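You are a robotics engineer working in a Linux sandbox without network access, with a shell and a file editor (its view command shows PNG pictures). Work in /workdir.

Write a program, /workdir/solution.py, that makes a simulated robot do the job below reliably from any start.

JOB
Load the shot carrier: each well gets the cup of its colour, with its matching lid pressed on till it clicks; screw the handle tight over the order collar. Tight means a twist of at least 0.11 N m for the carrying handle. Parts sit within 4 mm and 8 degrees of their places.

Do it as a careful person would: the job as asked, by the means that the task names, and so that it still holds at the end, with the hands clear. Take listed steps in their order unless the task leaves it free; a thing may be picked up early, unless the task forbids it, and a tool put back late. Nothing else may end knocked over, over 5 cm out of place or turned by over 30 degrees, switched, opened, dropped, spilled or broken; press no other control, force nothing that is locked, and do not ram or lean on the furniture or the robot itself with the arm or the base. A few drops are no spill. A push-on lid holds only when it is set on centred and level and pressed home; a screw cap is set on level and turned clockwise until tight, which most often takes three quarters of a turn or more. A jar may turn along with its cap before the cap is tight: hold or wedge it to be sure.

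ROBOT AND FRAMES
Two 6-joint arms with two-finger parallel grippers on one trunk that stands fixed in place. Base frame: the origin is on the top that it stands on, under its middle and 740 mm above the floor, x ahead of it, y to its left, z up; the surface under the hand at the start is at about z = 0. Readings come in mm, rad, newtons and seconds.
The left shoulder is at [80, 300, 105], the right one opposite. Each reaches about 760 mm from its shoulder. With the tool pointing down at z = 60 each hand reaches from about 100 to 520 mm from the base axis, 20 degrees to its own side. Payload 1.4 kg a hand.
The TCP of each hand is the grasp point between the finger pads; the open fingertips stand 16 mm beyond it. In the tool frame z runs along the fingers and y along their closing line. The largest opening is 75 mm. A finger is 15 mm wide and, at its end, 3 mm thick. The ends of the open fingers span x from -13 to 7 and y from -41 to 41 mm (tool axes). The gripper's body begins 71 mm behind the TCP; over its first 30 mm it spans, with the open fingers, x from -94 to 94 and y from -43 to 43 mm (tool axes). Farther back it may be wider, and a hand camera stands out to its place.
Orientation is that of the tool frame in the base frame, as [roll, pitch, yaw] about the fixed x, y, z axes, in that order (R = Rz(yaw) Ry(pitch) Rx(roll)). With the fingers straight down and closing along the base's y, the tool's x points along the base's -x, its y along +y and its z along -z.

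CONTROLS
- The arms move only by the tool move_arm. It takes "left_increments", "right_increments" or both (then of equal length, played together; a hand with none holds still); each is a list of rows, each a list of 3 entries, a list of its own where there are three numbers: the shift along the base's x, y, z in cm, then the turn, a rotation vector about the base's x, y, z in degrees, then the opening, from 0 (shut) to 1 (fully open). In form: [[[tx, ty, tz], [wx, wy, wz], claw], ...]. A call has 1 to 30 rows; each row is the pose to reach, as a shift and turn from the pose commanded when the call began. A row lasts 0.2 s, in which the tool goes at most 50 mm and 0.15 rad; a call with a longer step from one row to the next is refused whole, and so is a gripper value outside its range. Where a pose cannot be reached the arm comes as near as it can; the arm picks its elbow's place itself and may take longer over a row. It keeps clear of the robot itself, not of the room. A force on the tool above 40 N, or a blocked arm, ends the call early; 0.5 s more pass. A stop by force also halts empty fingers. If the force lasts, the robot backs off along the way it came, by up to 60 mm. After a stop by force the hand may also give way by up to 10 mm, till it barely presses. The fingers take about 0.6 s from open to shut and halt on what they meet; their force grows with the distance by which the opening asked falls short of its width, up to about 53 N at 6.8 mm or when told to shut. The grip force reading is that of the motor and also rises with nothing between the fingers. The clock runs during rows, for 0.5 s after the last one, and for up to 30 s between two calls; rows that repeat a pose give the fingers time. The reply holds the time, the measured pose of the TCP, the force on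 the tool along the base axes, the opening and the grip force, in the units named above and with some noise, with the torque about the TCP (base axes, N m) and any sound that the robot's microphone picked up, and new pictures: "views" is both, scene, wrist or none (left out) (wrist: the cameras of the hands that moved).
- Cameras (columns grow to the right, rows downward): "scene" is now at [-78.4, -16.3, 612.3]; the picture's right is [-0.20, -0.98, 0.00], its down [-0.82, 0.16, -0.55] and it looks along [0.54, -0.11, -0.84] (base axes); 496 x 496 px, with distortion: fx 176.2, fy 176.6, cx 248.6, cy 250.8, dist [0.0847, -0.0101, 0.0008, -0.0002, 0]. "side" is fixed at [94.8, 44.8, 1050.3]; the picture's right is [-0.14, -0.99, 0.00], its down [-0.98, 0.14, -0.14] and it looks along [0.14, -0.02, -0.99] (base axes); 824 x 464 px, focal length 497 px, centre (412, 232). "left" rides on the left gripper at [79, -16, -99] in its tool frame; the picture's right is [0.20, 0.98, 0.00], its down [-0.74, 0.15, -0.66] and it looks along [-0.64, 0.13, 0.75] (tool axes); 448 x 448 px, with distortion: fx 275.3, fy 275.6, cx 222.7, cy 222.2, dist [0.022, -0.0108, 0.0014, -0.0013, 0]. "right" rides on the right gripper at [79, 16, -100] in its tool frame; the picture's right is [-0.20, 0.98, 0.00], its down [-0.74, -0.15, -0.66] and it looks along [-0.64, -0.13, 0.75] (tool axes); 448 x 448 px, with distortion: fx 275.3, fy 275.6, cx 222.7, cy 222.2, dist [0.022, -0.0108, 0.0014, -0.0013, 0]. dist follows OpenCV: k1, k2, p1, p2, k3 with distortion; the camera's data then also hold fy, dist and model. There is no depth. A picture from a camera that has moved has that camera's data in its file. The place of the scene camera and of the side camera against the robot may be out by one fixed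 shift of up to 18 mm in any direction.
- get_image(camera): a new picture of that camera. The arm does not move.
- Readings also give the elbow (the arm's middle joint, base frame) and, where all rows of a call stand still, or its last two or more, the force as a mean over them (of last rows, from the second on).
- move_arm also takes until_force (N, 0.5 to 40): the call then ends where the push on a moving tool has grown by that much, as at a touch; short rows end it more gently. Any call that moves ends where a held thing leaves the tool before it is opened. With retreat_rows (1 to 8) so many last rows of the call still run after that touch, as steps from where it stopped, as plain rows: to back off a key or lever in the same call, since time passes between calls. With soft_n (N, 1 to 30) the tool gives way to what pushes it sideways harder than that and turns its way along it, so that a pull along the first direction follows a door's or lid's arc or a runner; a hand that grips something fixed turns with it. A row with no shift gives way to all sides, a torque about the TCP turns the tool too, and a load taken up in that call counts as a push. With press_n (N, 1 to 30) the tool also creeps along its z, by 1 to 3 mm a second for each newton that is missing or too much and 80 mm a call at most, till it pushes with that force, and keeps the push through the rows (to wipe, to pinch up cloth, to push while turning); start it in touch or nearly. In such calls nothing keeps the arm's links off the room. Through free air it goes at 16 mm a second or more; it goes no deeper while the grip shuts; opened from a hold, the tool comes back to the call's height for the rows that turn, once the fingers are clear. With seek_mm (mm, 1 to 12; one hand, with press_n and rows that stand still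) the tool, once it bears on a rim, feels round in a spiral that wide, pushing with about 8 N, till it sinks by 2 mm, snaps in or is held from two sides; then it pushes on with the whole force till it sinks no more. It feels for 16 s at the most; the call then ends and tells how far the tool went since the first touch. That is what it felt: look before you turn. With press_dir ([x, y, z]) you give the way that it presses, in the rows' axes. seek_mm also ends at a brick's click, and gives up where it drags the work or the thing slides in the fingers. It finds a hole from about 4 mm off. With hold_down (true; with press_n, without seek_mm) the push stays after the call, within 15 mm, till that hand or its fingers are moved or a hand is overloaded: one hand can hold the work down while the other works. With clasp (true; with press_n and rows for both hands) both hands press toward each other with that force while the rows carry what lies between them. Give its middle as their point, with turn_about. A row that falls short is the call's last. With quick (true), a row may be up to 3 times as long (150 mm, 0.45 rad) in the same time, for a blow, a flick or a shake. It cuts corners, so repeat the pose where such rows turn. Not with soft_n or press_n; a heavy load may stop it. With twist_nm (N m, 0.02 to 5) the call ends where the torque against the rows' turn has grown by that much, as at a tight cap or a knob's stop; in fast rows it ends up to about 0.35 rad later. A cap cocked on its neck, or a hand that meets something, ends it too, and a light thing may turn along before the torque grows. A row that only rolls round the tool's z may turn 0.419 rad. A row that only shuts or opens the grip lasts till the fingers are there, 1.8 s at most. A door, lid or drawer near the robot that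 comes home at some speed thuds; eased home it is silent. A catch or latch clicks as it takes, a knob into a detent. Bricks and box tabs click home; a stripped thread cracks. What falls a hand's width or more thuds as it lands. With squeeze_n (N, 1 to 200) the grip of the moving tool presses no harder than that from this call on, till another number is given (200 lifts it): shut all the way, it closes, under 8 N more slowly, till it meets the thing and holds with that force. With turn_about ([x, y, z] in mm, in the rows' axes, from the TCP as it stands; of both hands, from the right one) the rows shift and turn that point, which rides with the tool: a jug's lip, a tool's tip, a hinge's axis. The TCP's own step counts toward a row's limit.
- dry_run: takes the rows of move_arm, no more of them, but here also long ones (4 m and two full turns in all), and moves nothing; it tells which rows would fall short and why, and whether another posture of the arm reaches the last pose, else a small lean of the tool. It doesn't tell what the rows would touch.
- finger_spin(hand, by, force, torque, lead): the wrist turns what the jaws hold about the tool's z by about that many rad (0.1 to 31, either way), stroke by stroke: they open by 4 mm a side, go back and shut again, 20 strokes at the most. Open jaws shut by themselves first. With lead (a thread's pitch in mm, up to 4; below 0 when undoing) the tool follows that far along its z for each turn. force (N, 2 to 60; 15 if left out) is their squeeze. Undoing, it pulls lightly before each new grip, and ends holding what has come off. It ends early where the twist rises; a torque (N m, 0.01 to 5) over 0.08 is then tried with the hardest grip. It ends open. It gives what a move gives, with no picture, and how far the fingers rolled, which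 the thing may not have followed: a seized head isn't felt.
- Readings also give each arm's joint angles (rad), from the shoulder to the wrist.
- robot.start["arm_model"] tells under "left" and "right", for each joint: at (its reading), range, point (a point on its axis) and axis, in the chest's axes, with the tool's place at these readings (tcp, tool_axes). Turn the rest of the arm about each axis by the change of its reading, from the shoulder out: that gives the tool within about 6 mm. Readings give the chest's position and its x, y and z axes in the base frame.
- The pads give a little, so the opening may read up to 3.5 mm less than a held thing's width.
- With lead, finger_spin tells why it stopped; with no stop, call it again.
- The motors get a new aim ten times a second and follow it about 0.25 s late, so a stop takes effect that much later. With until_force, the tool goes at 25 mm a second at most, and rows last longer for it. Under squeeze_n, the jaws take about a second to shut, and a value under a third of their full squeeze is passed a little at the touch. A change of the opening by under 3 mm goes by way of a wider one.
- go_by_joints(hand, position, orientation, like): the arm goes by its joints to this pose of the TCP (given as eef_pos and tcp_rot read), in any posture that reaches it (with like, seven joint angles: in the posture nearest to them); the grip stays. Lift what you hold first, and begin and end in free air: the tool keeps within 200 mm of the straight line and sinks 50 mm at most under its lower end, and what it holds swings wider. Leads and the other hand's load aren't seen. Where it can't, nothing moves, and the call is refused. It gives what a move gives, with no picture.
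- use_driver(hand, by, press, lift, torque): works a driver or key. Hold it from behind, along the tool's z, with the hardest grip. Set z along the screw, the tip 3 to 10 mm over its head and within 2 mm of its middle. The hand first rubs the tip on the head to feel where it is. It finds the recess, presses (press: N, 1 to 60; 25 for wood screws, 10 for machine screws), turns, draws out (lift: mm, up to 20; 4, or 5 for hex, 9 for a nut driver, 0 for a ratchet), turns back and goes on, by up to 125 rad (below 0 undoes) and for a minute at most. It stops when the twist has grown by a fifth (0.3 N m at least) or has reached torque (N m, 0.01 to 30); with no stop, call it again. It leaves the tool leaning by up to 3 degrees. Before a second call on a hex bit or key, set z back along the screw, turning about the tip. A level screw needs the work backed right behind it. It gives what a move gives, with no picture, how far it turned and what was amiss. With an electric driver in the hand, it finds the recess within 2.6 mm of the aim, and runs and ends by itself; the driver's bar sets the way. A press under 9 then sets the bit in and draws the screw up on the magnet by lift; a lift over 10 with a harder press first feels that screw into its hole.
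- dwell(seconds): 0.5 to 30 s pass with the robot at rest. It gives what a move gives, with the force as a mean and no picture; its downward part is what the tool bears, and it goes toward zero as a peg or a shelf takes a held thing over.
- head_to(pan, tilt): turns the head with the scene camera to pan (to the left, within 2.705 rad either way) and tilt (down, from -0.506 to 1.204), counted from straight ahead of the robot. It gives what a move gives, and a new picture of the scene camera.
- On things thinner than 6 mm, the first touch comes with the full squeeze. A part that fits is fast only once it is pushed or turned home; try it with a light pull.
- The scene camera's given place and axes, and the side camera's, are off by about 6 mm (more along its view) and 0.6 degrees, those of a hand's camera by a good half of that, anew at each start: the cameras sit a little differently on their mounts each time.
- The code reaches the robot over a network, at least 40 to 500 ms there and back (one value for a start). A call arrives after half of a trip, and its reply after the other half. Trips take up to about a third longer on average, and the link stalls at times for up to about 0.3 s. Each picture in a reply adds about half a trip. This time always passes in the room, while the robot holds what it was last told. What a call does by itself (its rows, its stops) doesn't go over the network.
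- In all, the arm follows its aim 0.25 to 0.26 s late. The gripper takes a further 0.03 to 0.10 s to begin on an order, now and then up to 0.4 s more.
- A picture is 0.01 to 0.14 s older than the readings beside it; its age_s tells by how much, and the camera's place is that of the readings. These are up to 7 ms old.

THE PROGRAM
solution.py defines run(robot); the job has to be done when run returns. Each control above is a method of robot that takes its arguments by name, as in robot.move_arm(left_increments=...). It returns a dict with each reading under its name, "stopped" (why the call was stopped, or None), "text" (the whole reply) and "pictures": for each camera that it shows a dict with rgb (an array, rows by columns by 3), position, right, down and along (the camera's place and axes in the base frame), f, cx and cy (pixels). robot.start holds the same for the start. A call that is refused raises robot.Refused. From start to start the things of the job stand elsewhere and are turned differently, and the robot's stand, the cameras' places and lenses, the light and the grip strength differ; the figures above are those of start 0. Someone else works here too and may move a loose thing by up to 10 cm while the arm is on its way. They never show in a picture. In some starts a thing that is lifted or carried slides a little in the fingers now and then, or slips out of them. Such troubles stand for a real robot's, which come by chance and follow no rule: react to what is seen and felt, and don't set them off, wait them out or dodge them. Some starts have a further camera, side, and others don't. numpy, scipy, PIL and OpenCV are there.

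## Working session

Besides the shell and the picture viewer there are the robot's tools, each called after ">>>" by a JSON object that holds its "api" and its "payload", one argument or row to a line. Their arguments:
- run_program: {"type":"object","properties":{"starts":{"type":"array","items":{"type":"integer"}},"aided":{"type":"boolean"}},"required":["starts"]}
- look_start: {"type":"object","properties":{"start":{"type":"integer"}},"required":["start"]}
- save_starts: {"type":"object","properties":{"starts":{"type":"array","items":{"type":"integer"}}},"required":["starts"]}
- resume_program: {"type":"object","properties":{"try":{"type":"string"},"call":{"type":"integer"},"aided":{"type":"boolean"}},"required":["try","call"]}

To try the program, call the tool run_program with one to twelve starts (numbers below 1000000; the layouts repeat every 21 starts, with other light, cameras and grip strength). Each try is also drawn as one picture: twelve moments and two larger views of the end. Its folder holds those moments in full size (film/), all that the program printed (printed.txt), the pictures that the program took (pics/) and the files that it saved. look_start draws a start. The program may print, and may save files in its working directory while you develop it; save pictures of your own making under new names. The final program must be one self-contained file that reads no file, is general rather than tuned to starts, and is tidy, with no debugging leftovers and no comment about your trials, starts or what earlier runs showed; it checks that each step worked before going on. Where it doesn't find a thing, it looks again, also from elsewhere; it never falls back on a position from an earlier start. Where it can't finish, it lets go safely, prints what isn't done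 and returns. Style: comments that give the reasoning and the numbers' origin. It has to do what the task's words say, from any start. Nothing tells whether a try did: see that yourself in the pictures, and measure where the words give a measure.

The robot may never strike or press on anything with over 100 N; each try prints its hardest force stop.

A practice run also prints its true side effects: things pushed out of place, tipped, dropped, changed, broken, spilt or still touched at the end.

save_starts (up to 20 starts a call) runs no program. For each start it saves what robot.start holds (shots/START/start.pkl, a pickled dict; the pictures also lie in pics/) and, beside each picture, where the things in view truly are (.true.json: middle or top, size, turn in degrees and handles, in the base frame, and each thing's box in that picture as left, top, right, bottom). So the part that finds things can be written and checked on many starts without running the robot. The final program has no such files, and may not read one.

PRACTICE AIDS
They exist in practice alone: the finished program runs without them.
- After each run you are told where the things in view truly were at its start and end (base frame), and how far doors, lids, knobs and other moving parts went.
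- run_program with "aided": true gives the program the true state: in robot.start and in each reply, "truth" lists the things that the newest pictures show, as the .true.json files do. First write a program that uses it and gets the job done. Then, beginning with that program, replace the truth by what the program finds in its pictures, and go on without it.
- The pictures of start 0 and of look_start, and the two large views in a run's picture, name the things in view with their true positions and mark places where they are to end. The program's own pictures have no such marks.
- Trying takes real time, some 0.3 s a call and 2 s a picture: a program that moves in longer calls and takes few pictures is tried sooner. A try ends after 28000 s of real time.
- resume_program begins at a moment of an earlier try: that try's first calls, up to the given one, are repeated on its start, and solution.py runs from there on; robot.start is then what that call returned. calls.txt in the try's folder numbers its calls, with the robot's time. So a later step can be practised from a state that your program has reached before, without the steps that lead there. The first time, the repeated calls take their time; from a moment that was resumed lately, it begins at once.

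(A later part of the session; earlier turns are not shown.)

```bash
cd /workdir/dev; ./o 46:2014 "found|calib" | cut -c1-170 | tail -22; ./o 46:2015 | grep -E "TEST|FAILED|seek|relay|plan|!.*stop|!.*reach" | cut -c1-170 | head -40; ./o 46:1010 | grep -E "locate|FAILED|grip" | head -12 | cut -c1-150
```

```text
== /workdir/runs/046_start2014/out.txt
[3 3s] leaflet [566.75 75.25 0. ] 2.28
[6 10s] carrier [420.75 -36.5 0. ] 0.76
[30 63s] carrier [420.5 -36.5 0. ] 0.74
[54 114s] carrier [420.75 -36.25 0. ] 0.79
[61 136s] seek handle 0 3 [487. -329. 0.] 1.08 T[0 -2 0] t0
[68 155s] seek green cup 0 3 [208. 265. 0.] 0.99 T[-1 0 0] t0
[75 174s] seek red cup 0 3 [497. 172. 0.] 0.82 T[2 -1 0] t0
[75 174s] TEST red lid (np.float64(-5), Stance(cost=5, yaw=np.float64(0.9830766718283623), opening=75), Stance(cost=np.float64(19.892342178042163), yaw=np.float64(-0.9983
[79 189s] locate red lid 0.86 66 [-0.4 -1.7 -0.1] [249. -19.6 -0.1] T[1 1 0] t0
[80 193s] settle right [-0.1 0.4 -0.2] [1. -1. 1. -2. 1. 1.]
[81 194s] locate red lid 0.95 72 [-0.3 -0.4 0.7] [248.7 -20.1 0.6] T[1 1 -1] t0
[82 198s] settle right [0.5 0.1 0.2] [0. 1. -3. 2. 3. 2.]
[83 198s] locate red lid 0.96 73 [0.5 -0.3 -0.2] [249.2 -20.4 0.4] T[1 1 0] t0
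[83 198s] grasp miss [0.01 -0.47 -0.46]
[84 201s] gripped 54.60 26.00
[86 204s] grip red lid 54.60 0.97 75 [0.1 -0.3 -0.5] [-0.9 -0.1 -0.1] T[1 2 -1] t1
[88 215s] ! move_arm {right hand out of reach, approached as far as the arm can: "row 22 (row 22: the arm would meet the robots body; short by 6 mm and 0.017 rad)"}
[88 215s] STOPPED the right arm did not get there: row 22 (row 22: the arm would meet the robots body; short by 6 mm and 0.017 rad)
[90 223s] settle right [-0.5 0.3 -1. ] [-5. -4. 8. -7. -7. -2.]
[91 227s] lowered to -4 [1.8 1.7 0. ] [2.5, -1.9, 5.8] T[4 -2 0] t0
[93 231s] let go red lid T[2 -3 0] t0
[61 132s] seek yellow cup 0 3 [388. 225. 0.] 1.03 T[0 2 0] t0
[68 155s] seek red cup 0 3 [513. -77. 0.] 0.78 T[3 1 0] t0
[76 178s] seek handle 0 3 [499. 217. 0.] 0.97 T[0 1 0] t0
[76 178s] TEST red lid (np.float64(-29.999999999999996), Stance(cost=np.float64(7.5188247597537), yaw=np.float64(1.5025626130973122), opening=75), Stance(cost=np.float64(
[95 237s] TEST green cup (np.float64(0), Stance(cost=5.790123456790123, yaw=np.float64(0.52061871399871), opening=74), Stance(cost=np.float64(10.95761120362842), yaw=np.f
[113 285s] plan collar 26.62 left 20.00 -67.88 51.00 -72.47
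[136 343s] plan green cup 13.22 left 10.00 47.06 74.00 -52.80
[139 354s] FAILED the green cup is not where it was
[146 368s] seek green cup 0 3 [188. 320. 0.] 0.95 T[2 3 0] t0
[146 368s] plan green cup 22.41 left 0.00 51.19 74.00 -102.80
[169 428s] plan yellow cup 13.50 left 20.00 -13.68 74.00 -57.54
[189 479s] plan red cup 15.09 right 25.00 55.32 74.00 36.92
[213 543s] plan red lid 18.64 right 15.00 -32.67 75.00 36.99
[215 551s] FAILED the red lid is not where it was
[224 576s] seek red lid 0 3 [147. -308. 0.] 0.88 T[-4 5 0] t0
[224 576s] relay red lid [240. -240. 0.] right -30.00
[234 619s] ! move_arm {right hand out of reach, approached as far as the arm can: "row 8 (row 8: the arm would meet the robots body; short by 5 mm and 0 rad)"}
[234 619s] FAILED the right arm did not get there: row 8 (row 8: the arm would meet the robots body; short by 5 mm and 0 rad)
[250 668s] seek red lid 0 3 [184. -270. 0.] 0.99 T[-5 3 0] t0
[250 668s] plan red lid 18.93 right 10.00 -30.02 75.00 36.99
[275 734s] plan yellow lid 17.85 right 15.00 17.21 75.00 35.98
[297 785s] plan green lid 19.54 right 20.00 62.93 75.00 47.62
[320 842s] plan handle 15.34 left 25.00 -11.16 56.00 -2.39
[125 306s] locate collar 0.31 28 [10.5 3.5 -6.6] [422.2 -257.7 -6.6] T[-8 -1 7] t0
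[125 306s] FAILED the collar is not where it was
[174 435s] locate collar 0.40 36 [6.4 3.1 -0.7] [418.1 -258.1 -0.7] T[-4 0 1] t0
[174 435s] FAILED the collar is not where it was
[224 568s] locate collar 0.38 34 [8.2 3.1 -2.9] [419.9 -258.1 -2.9] T[-6 0 3] t0
[224 568s] FAILED the collar is not where it was
[273 698s] locate collar 0.57 51 [3.6 2.8 2.7] [415.2 -258.4 2.7] T[-1 0 -3] t0
[275 702s] locate collar 0.07 6 [0.9 3.6 2.4] [416.1 -254.8 5.1] T[-33 72 -5] t0
[275 702s] FAILED the collar is not where it was
[326 836s] locate collar 0.00 0 [0. 0. 0.] [415.2 -258.4 2.7] T[-32 76 -3] t0
[326 836s] FAILED the collar is not where it was
[376 965s] locate collar 0.00 0 [0. 0. 0.] [415.2 -258.4 2.7] T[-32 76 -3] t0
```

```bash
cd /workdir; ls; ls src dev | head -150; wc -l src/*.py; cat dev/build.py; grep -n "45" src/*.py | head -30
```

```text
dev
out
pics
runs
shots
solution.py
src
src_027
src_035
start0
dev:
arm0.py
build.py
cache.py
e1.py
e2.py
e3.py
e4.py
e5.py
e6.py
ed.py
embed.py
kin.py
lay.py
lib.py
mock.py
mont.py
o
press.npy
rec.py
s
show.py
state.py
t1.py
t10.py
t11.py
t12.py
t13.py
t14.py
t15.py
t16.py
t17.py
t18.py
t19.py
t2.py
t20.py
t21.py
t22.py
t23.py
t24.py
t25.py
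t26.py
t27.py
t28.py
t29.py
t3.py
t30.py
t31.py
t32.py
t33.py
t34.py
t35.py
t36.py
t37.py
t38.py
t39.py
t4.py
t40.py
t41.py
t42.py
t43.py
t44.py
t45.py
t46.py
t47.py
t48.py
t49.py
t5.py
t50.py
t51.py
t52.py
t53.py
t54.py
t55.py
t56.py
t57.py
t58.py
t59.py
t6.py
t60.py
t61.py
t62.py
t63.py
t64.py
t65.py
t66.py
t7.py
t70.py
t71.py
t72.py
t73.py
t74.py
t75.py
t76.py
t77.py
t78.py
t79.py
t8.py
t80.py
t81.py
t82.py
t83.py
t84.py
t9.py
util.py
vis0.py
x1.py
x2.py
x3.py
x4.py
x5.py
x6.py
x7.py
x8.py
x9.py

src:
a_head.py
b_kin.py
c_parts.py
d_vision.py
e_arm.py
f_room.py
g_find.py
h_survey.py
i_hands.py
i_reach.py
j_job.py
z_run.py
  118 src/a_head.py
   57 src/b_kin.py
   42 src/c_parts.py
  257 src/d_vision.py
  204 src/e_arm.py
  178 src/f_room.py
  143 src/g_find.py
  273 src/h_survey.py
  272 src/i_hands.py
  135 src/i_reach.py
  217 src/j_job.py
   17 src/z_run.py
 1913 total
import glob,sys,re
src=''.join(open(f).read() for f in sorted(glob.glob('/workdir/src/*.py')))
if 'final' in sys.argv:
    src=''.join(l for l in src.splitlines(True) if not l.rstrip().endswith('# DEV')).rstrip()+'\n'
else:
    src+='\n'+open('/workdir/dev/rec.py').read()
    for f in sys.argv[1:]: src+='\n'+open('/workdir/dev/'+f).read()
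compile(src,'s','exec'); open('/workdir/solution.py','w').write(src); print(len(src.splitlines()),'lines')
src/d_vision.py:3:TABLE_RGB = np.float32([180, 145, 115])  # every picture is balanced so that the table has this colour
src/d_vision.py:21:        return ramp(-mellow, 0.12, 0.45)
src/d_vision.py:25:        return ramp(np.hypot(warm - 0.24, mellow - 0.26), 0.22, 0.12) * ramp(g, 45, 70)
src/d_vision.py:58:    pixels = pixels[(norm(tint(pixels) - tint(guess)) < 0.13) & (pixels[:, 1] > 0.45 * guess[1])]
src/d_vision.py:67:    pale = pixels[(pixels[:, 1] > 45) & (np.abs(tint(pixels) - tint(TABLE_RGB)) < 0.25).all(1)]
src/f_room.py:8:FIXTURES = [(0, 0, 25, 560), (0, 0, 58, 45)] + [(60, side * y, 45, top) for side in (-1, 1)
src/f_room.py:27:    balls = [(x, side * max(20, opening / 2 + 8), -88, 22) for x in (-75, -45, -15) for side in (-1, 0, 1)]
src/f_room.py:30:                               (-45, -51, 18), (-60, -70, 26)):
src/f_room.py:42:    balls = [np.c_[pose(balls[:, :3]), balls[:, 3]], np.c_[links, [40, 42, 40, 40, 40, 45, 52, 52, 45, 42, 42, 42, 55]]]
src/f_room.py:102:            gaps[:-11] = np.minimum(gaps[:-11], norm(centres[:-11, :2] - balls[-1, :2]) - 45 + 99 * (centres[:-11, 2] > 200))
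src/g_find.py:78:    middle, span = ([400, 0, 0], 450) if near is None else (near * [1, 1, 0], 130)
src/h_survey.py:43:                 for bearing in SIDE[arm.hand] * DEG * np.array([30, 15, 0, -15, -30, -45]) for radius in (200, 160)]
src/h_survey.py:81:        for turn, tilt in ((0, 12), (45, 0), (50, 28), (0, 34), (-50, 28), (-45, 0), (0, -8)):
src/h_survey.py:169:                for turn in (45, 0, -45, 90, -90):
src/i_hands.py:33:    return 0.3 if thing.kind == "handle" else 0.45
src/i_hands.py:62:                    cost = (turn / 45) ** 2 + 60 / min(clear, 20) + 0.3 / min(margin, 0.15)
src/i_hands.py:257:                       for stance in self.stances(arm, thing, spot, tilt, [2 * thing.radius + 6], 45, 60)]
src/i_reach.py:17:        for short, tilt in grid(np.arange(-5, 45, 2), np.arange(35, 75) * DEG):  # leaning till the camera nears the table
src/j_job.py:23:        if fit.share < 0.45 or fit.count < 40:
src/j_job.py:40:        return fit.share > 0.45 and miss < 4
```

```bash
cd /workdir; cat src/a_head.py src/b_kin.py src/c_parts.py src/f_room.py
```

```text
"""Load the shot carrier in the leaflet's order: collar, cups, lids, handle.

Lengths are mm, angles rad, forces N.  The working frame has the table top at z = 0.

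The arms' readings are some degrees off and their joints stick, while the collar and the
handle leave about 1 mm of play on the stud.  So each arm first calibrates itself on the
carrier, every pick and every placing is aimed with the hand's own camera, and every fine
move ends in a small dying shake that frees the joints from their friction.
"""
import copy
import functools
import itertools
from collections import namedtuple

import cv2
import numpy as np
from scipy.spatial.distance import cdist
from scipy.spatial.transform import Rotation

DEG, TURN = np.pi / 180, 2 * np.pi
UP = np.array([0.0, 0.0, 1.0])


class Failed(Exception):
    """A step did not work; the message says what was seen or felt."""


# ---------------------------------------------------------------------------- geometry

def rot(vector):
    return Rotation.from_rotvec(vector).as_matrix()


def rotvec(matrix):
    return Rotation.from_matrix(matrix).as_rotvec()


def rot_x(a):
    c, s = np.cos(a), np.sin(a)
    return np.array([[1, 0, 0], [0, c, -s], [0, s, c]])


def rot_y(a):
    c, s = np.cos(a), np.sin(a)
    return np.array([[c, 0, s], [0, 1, 0], [-s, 0, c]])


def rot_z(a):
    c, s = np.cos(a), np.sin(a)
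    return np.array([[c, -s, 0], [s, c, 0], [0, 0, 1]])


def norm(v):
    return np.linalg.norm(v, axis=-1)


def unit(v):
    return v / (norm(v)[..., None] + 1e-12)


def wrap(angle):
    return (angle + np.pi) % (2 * np.pi) - np.pi


def heading(angle):
    return np.array([np.cos(angle), np.sin(angle), 0.0])


def turn_between(a, b):
    """The shortest rotation that takes the unit vector a to b."""
    return rot(unit(np.cross(a, b)) * np.arccos(np.clip(a @ b, -1, 1)))


def circle(radius, z, count, first=0.0, last=360.0):
    """Points on a level arc; its ends are given in degrees."""
    a = (first + (last - first) * (np.arange(count) + 0.5) / count) * DEG
    return np.c_[radius * np.cos(a), radius * np.sin(a), np.full(count, float(z))]


class Pose:
    """A rigid transform: position p and rotation R."""

    def __init__(self, p=(0, 0, 0), R=np.eye(3)):
        self.p, self.R = np.array(p, float), R

    def __mul__(self, other):
        return Pose(self.p + self.R @ other.p, self.R @ other.R)

    def __call__(self, points):
        return np.asarray(points, float) @ self.R.T + self.p

    def inverse(self):
        return Pose(-self.R.T @ self.p, self.R.T)

    def shifted(self, shift):
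        return Pose(self.p + shift, self.R)

    def raised(self, height):
        return self.shifted(height * UP)

    def toward(self, other, share):
        return Pose(self.p + share * (other.p - self.p), rot(share * rotvec(other.R @ self.R.T)) @ self.R)

    def lean(self):
        """Angle between its z axis and the vertical."""
        return np.arccos(np.clip(self.R[2, 2], -1, 1))


def tool_axes(yaw, tilt):
    """Jaws level, the camera looking toward yaw, the fingers pointing forward of straight down by tilt."""
    return rot_z(yaw) @ rot_y(np.pi - tilt)


def yaw_and_tilt(R):
    yaw = np.arctan2(-R[0, 1], R[1, 1])
    return yaw, np.arctan2(R[:, 2] @ heading(yaw), -R[2, 2])


# ---------------------------------------------------------------------------- kinematics

# Link lengths and joint ranges are those of robot.start["arm_model"], without its dummy joint.
SIDE = {"left": 1.0, "right": -1.0}
SHOULDER_OUT, UPPER_ARM, FOREARM, FOREARM_BEND, WRIST = 20.0, 264.0, 252.2, 0.2401, 74.0
WRIST_TO_TCP = np.array([44.0, 0.0, 166.3])
JOINT_LOW = np.array([-2.583, -1.536, 0.035, -1.536, 0.035, -2.059])
JOINT_HIGH = np.array([3.019, 2.059, 3.054, 1.536, 3.107, 2.059])


def arm_base(hand):
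    """Where the arm's first axis passes shoulder height."""
    return np.array([60.0, 300.0 * SIDE[hand], 105.0])


def chain(hand, q):
    """The tool's pose and the points shoulder, elbow, the forearm's corner, first and second wrist joint."""
    side = SIDE[hand]
    R = rot_z(-side * q[0])
    points = [arm_base(hand) + R[:, 0] * SHOULDER_OUT]
    for length, pitch in ((UPPER_ARM, q[1]), (FOREARM * np.sin(FOREARM_BEND), q[1] + q[2] - np.pi / 2),
                          (FOREARM * np.cos(FOREARM_BEND), q[1] + q[2]), (WRIST, q[1] + q[2] + q[3])):
        points.append(points[-1] + length * (np.sin(pitch) * R[:, 0] + np.cos(pitch) * UP))
    R = R @ rot_y(q[1] + q[2] + q[3]) @ rot_x(side * (np.pi / 2 - q[4])) @ rot_z(-side * q[5])
    return Pose(points[-1] + R @ WRIST_TO_TCP, R), np.array(points)


def forward(hand, q):
    return chain(hand, q)[0]


def inverse(hand, pose):
    """Elbow-up joint angles for a tool pose, whatever their ranges; None beyond the arm's length."""
    side = SIDE[hand]
    wrist = pose(-WRIST_TO_TCP) - arm_base(hand)
    bearing = np.arctan2(wrist[1], wrist[0])
    M = rot_z(-bearing) @ pose.R
    pitch = np.arctan2(M[0, 2], M[2, 2]) % (2 * np.pi)
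    out = np.hypot(wrist[0], wrist[1]) - SHOULDER_OUT - WRIST * np.sin(pitch)
    up = wrist[2] - WRIST * np.cos(pitch)
    cos_elbow = (out ** 2 + up ** 2 - UPPER_ARM ** 2 - FOREARM ** 2) / (2 * UPPER_ARM * FOREARM)
    if abs(cos_elbow) > 1:
        return None
    elbow = np.arccos(cos_elbow)
    shoulder = np.arctan2(out, up) - np.arctan2(FOREARM * np.sin(elbow), UPPER_ARM + FOREARM * cos_elbow)
    elbow += FOREARM_BEND
    return np.array([-side * bearing, shoulder, elbow, pitch - shoulder - elbow,
                     np.pi / 2 + side * np.arcsin(np.clip(M[1, 2], -1, 1)), -side * np.arctan2(M[1, 0], M[1, 1])])


def joint_margin(q):
    """Distance from the nearest joint limit; the last 10 mm of the arm's length count as 0.05 rad."""
    if q is None:
        return -1.0
    return min((q - JOINT_LOW).min(), (JOINT_HIGH - q).min(), 0.32 * (q[2] - FOREARM_BEND) * abs(q[2] - FOREARM_BEND))


# ---------------------------------------------------------------------------- the parts

# Every part is a stack of upright cylinders about its foot.  The sizes were measured by fitting
# these outlines to pictures from many sides.  `stuff` names the look of the surface: edges of
# "shiny", "pale" and "clear" stuff have no fixed colour, "plain" stuff only hides what lies
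# behind it, and beside "murky" stuff no edge is trusted at all.
Solid = namedtuple("Solid", "stuff radius bottom top bore x y taper", defaults=(0.0, 0.0, 0.0, 0.0))

COLOURS = ("red", "green", "yellow", "blue")
DECK, WELL_TOP, STUD_TOP, WELL_CIRCLE = 16.0, 32.0, 49.0, 50.0
CUP_HEIGHT, DRINK_LEVEL, LID_HEIGHT, COLLAR_HEIGHT, HANDLE_HEIGHT = 51.7, 42.8, 10.8, 19.6, 104.0
LID_SEAT = 44.0  # a closed lid's skirt ends this far above its cup's foot


def part_solids(kind, colour=None):
    if kind == "cup":
        return [Solid(colour, 22.6, DRINK_LEVEL - 0.05, DRINK_LEVEL), Solid("clear", 22.6, 0.5, DRINK_LEVEL - 0.05, taper=0.078),
                Solid("shiny", 25.06, 50.05, CUP_HEIGHT, 23.4)]
    if kind == "lid":
        return [Solid(colour, 27.66, 0, LID_HEIGHT)]
    if kind == "collar":
        return [Solid("shiny", 13.85, 0, COLLAR_HEIGHT, 5.24), Solid("plain", 5.24, 0, COLLAR_HEIGHT - 0.05)]
    if kind == "handle":
        return [Solid("black", 15.8, 89.9, HANDLE_HEIGHT), Solid("shiny", 6.0, 17.6, 89.9),
                Solid("pale", 10.6, 17.55, 17.6), Solid("shiny", 10.5, 0.2, 17.55)]
    return [Solid("white", 28.0, 0, 5.0), Solid("murky", 4.0, 5.0, 20.0)]


def carrier_solids(wells):
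    """The empty carrier; wells maps each colour to its well's middle in the carrier's frame."""
    solids = [Solid("black", 78.9, 0, DECK - 2), Solid("black", 77.0, DECK - 2, DECK), Solid("murky", 4.5, DECK, STUD_TOP)]
    for colour, (x, y, _) in wells.items():
        solids += [Solid(colour, 26.25, DECK, WELL_TOP - 2, 21.75, x, y),
                   Solid(colour, 26.25, WELL_TOP - 2, WELL_TOP, 22.9, x, y)]
    return solids


def moved_solids(solids, shift):
    return [s._replace(x=s.x + shift[0], y=s.y + shift[1], bottom=s.bottom + shift[2], top=s.top + shift[2])
            for s in solids]


# ---------------------------------------------------------------------------- keeping clear

# Radius and height of the upright cylinder that holds each kind of thing.
BULK = {"cup": (25.0, CUP_HEIGHT), "lid": (28.0, LID_HEIGHT), "collar": (13.5, COLLAR_HEIGHT),
        "handle": (16.0, HANDLE_HEIGHT), "stand": (27.0, 20.0)}
LEAFLET_HALF, LEAFLET_LENGTH, LEAFLET_SLOPE, LEAFLET_TO_WALL = 210.0, 297.0, 63 * DEG, 210.0
# The head's mast with its clamp, and the arms' feet with their plates: x, y, radius, top.
FIXTURES = [(0, 0, 25, 560), (0, 0, 58, 45)] + [(60, side * y, 45, top) for side in (-1, 1)
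                                                for y, top in ((230, 12), (300, 60), (370, 12))]


class Thing:
    def __init__(self, kind, colour, place):
        self.kind, self.colour, self.place = kind, colour, np.array(place, float)
        self.name = f"{colour} {kind}" if colour else kind
        self.solids = part_solids(kind, colour)
        self.radius, self.height = BULK[kind]
        self.berth = self.radius + 8 * (kind == "handle")  # the handle topples at a touch
        self.seat = None  # its foot in the carrier's frame, once it is loaded
        self.turned, self.twists = 0.0, [0.0]  # how far it has been screwed on, and the torques felt on the way
        self.fastened = False  # pressed on till it clicked, or screwed tight


@functools.lru_cache(None)
def hand_balls(hand, opening):
    """Balls (x, y, z, radius) in the tool frame that cover fingers, gripper body and camera."""
    balls = [(x, side * max(20, opening / 2 + 8), -88, 22) for x in (-75, -45, -15) for side in (-1, 0, 1)]
    balls += [(-44, 0, -125, 42), (35, -10 * SIDE[hand], -115, 22), (81, -16 * SIDE[hand], -104, 25)]
    for z, back, thickness in ((13, -8, 4), (5, -14, 5), (-5, -21, 7), (-17, -30, 10), (-30, -40, 14),
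                               (-45, -51, 18), (-60, -70, 26)):
        r = thickness / 2
        balls += [(x, side * (opening / 2 + r), z, r) for side in (-1, 1) for x in np.linspace(back + r, 8 - r, 4)]
    return np.array(balls)


def arm_balls(arm, joints, opening, load=None):
    """The same for the whole arm in the working frame; load is a thing and its pose in the tool frame."""
    pose = arm.pose_at(joints)
    ideal, (shoulder, elbow, corner, wrist, hub) = chain(arm.hand, joints + arm.error[:6])
    links = np.vstack([hub, np.linspace(wrist, corner, 6), np.linspace(elbow, shoulder, 6)]) + pose.p - ideal.p
    balls = hand_balls(arm.hand, round(opening))
    balls = [np.c_[pose(balls[:, :3]), balls[:, 3]], np.c_[links, [40, 42, 40, 40, 40, 45, 52, 52, 45, 42, 42, 42, 55]]]
    if load:
        thing, grip = load
        rims = np.vstack([circle(r, z, 8) for r in (0.4 * thing.radius, thing.radius) for z in (0, thing.height / 2)])
        balls.insert(0, np.c_[(pose * grip)(rims), np.zeros(len(rims))])
    return np.vstack(balls)


class Room:
    """What stands on the table, and the ways of an arm between it."""

    def __init__(self, arms):
        self.arms = arms
        self.things = {}
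        self.carrier = None  # its pose
        self.wells = {}
        self.leaflet = None  # pose of the middle of its lower edge, x toward the wall
        self.random = np.random.default_rng(0)

    def fixtures(self):
        return FIXTURES + np.r_[np.mean([arm.error[8:10] for arm in self.arms.values()], axis=0), 0, 0]

    def other(self, arm):
        return next(a for a in self.arms.values() if a is not arm)

    def belongs(self, thing):
        return thing.kind != "stand" and thing.colour in (None, *self.wells)

    def loose_things(self):
        return [t for t in self.things.values() if t.seat is None and all(t is not a.held for a in self.arms.values())]

    def loaded_solids(self, but=None):
        """The carrier with what sits on it; a closed cup only hides what is behind it."""
        loaded = [t for t in self.things.values() if t.seat is not None and t is not but]
        closed = [t.colour for t in loaded if t.kind == "lid"]
        return carrier_solids(self.wells) + [s._replace(stuff="plain") if t.kind == "cup" and t.colour in closed else s
                                             for t in loaded for s in moved_solids(t.solids, t.seat)]

    def obstacles(self, arm, spare=(), tall=False, later=False):
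        """A function that gives the least distance of some balls from everything but the things in spare.

        With tall, the whole table counts as being as high as the handle, wherever that may have been put.
        With later, the other arm counts as parked.
        """
        posts = list(self.fixtures())
        posts += [(*t.place[:2], t.berth, t.place[2] + t.height) for t in self.things.values()
                  if t not in spare and not any(t is a.held for a in self.arms.values())]
        if self.carrier:
            posts += [(*self.carrier([s.x, s.y, 0])[:2], s.radius, s.top) for s in carrier_solids(self.wells)]
        posts = np.array(posts, float)
        other = self.other(arm)
        others = arm_balls(other, other.parked if later else other.joints, WIDE)
        others[:, 3] += 30  # the robot halts its arms about 20 mm from each other

        def gap(balls):
            centres, radii = balls[:-2, :3], balls[:-2, 3]  # the last two are the shoulder, which stays put
            beside = norm(centres[:, None, :2] - posts[:, :2]) - posts[:, 2]
            above = centres[:, 2:] - posts[:, 3]
            gaps = np.where((beside > 0) & (above > 0), np.hypot(beside, above), np.maximum(beside, above)).min(1)
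            gaps = np.minimum(gaps, (cdist(centres, others[:, :3]) - others[:, 3]).min(1))
            gaps[:-11] = np.minimum(gaps[:-11], norm(centres[:-11, :2] - balls[-1, :2]) - 45 + 99 * (centres[:-11, 2] > 200))
            # Fingers and their load may come close to the table and the leaflet; the rest of the arm may not.
            gaps = np.minimum(gaps, centres[:, 2] + (-HANDLE_HEIGHT if tall else 100 * (radii < 20)))
            if self.leaflet:
                x, y, z = self.leaflet.inverse()(centres).T
                sheet = np.max([z * np.cos(LEAFLET_SLOPE) - x * np.sin(LEAFLET_SLOPE), np.abs(y) - LEAFLET_HALF,
                                z - LEAFLET_LENGTH * np.sin(LEAFLET_SLOPE)], axis=0)
                gaps = np.minimum(gaps, np.minimum(sheet + 7 * (radii < 20), LEAFLET_TO_WALL - x) - 10)
            return (gaps - radii).min()

        return gap

    def route(self, arm, goal, effort=4):
        """Joint readings along a free way to goal; with more effort, narrower ways will do."""
        load = (arm.held, arm.grip) if arm.held else None
        may_lean = not (arm.held and arm.held.kind == "cup")
        foot = arm_base(arm.hand) * [1, 1, 0]

        # Ways are straight in (bearing, radius, height, yaw from the bearing, tilt).
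        def polar(pose):
            (x, y, z), (yaw, tilt) = pose.p - foot, yaw_and_tilt(pose.R)
            return np.array([np.arctan2(y, x), np.hypot(x, y), z, wrap(yaw - np.arctan2(y, x)), tilt])

        def joints_at(point):
            bearing, radius, height, yaw, tilt = point
            return arm.joints_for(Pose(foot + radius * heading(bearing) + height * UP, tool_axes(bearing + yaw, tilt)))

        ends = np.array([polar(arm.aim()), polar(goal)])
        scale = np.array([max(*ends[:, 1], 300), 1, 1, 300, 300])

        def spread(corners, step, ease=False):
            lengths = np.r_[0, np.cumsum(norm(np.diff(corners, axis=0) * scale))]
            shares = np.linspace(0, 1, int(lengths[-1] / step) + 4)
            if ease:
                shares = (1 - np.cos(np.pi * shares)) / 2
            return np.array([np.interp(shares * lengths[-1], lengths, c) for c in np.transpose(corners)]).T

        def leaned(point):
            while may_lean and joint_margin(joints_at(point)) < 0.06 and point[4] < 65 * DEG:
                point = point + [0, 0, 0, 0, 4 * DEG]
            return point

        def detours(count):
            for height in (0, 100, 125, 150, 175, 200):
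                for farthest in (900, 500, 440, 380, 300):
                    yield [leaned(np.array([p[0], min(p[1], farthest), max(height, p[2]), p[3], p[4]])) for p in ends]
            for _ in range(count):
                vias = ends + self.random.normal(size=(2, 5)) * [0.15, 70, 0, 0.4, 0]
                vias[:, 2] = np.maximum(ends[:, 2], self.random.uniform(80, 220, 2))
                lifts = ends + self.random.uniform(0, 50, (2, 1)) * [0, 0, 1, 0, 0]
                yield [leaned(point) for point in (lifts[0], *vias, lifts[1])]

        def is_free(corners, gap, margin, at_ends):
            points = spread(corners, 18)[1:-1]
            for point in points[self.random.permutation(len(points))]:
                joints = joints_at(point)
                # The ends may lie close to things, so the gap need only grow on the way from them.
                needed = min(margin, *(at_ends - 2 + margin / 50 * norm((ends - point)[:, :2] * scale[:2])))
                if joint_margin(joints) < 0.005 or gap(arm_balls(arm, joints, arm.width, load)) < needed:
                    return False
            return True

        for tall, margin, count in ((True, 22, 0), (False, 35, 40), (False, 20, 200), (False, 8, 400))[:effort]:
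            tests = [(gap, margin, np.array([gap(arm_balls(arm, q, arm.width, load)) for q in (arm.joints, arm.reach(goal))]))
                     for gap in [self.obstacles(arm, tall=t) for t in {tall, False}]]
            for vias in detours(count):
                corners = [ends[0], *vias, ends[1]]
                if all(is_free(corners, *test) for test in tests):
                    path = [joints_at(point) for point in spread(corners, 16 if load else 22, ease=True)[1:]]
                    if all(joints is not None for joints in path):
                        return path
        raise Failed(f"no free way for the {arm.hand} arm to {goal.p.round()}")

    def travel(self, arm, goal):
        arm.follow(self.route(arm, goal))
```

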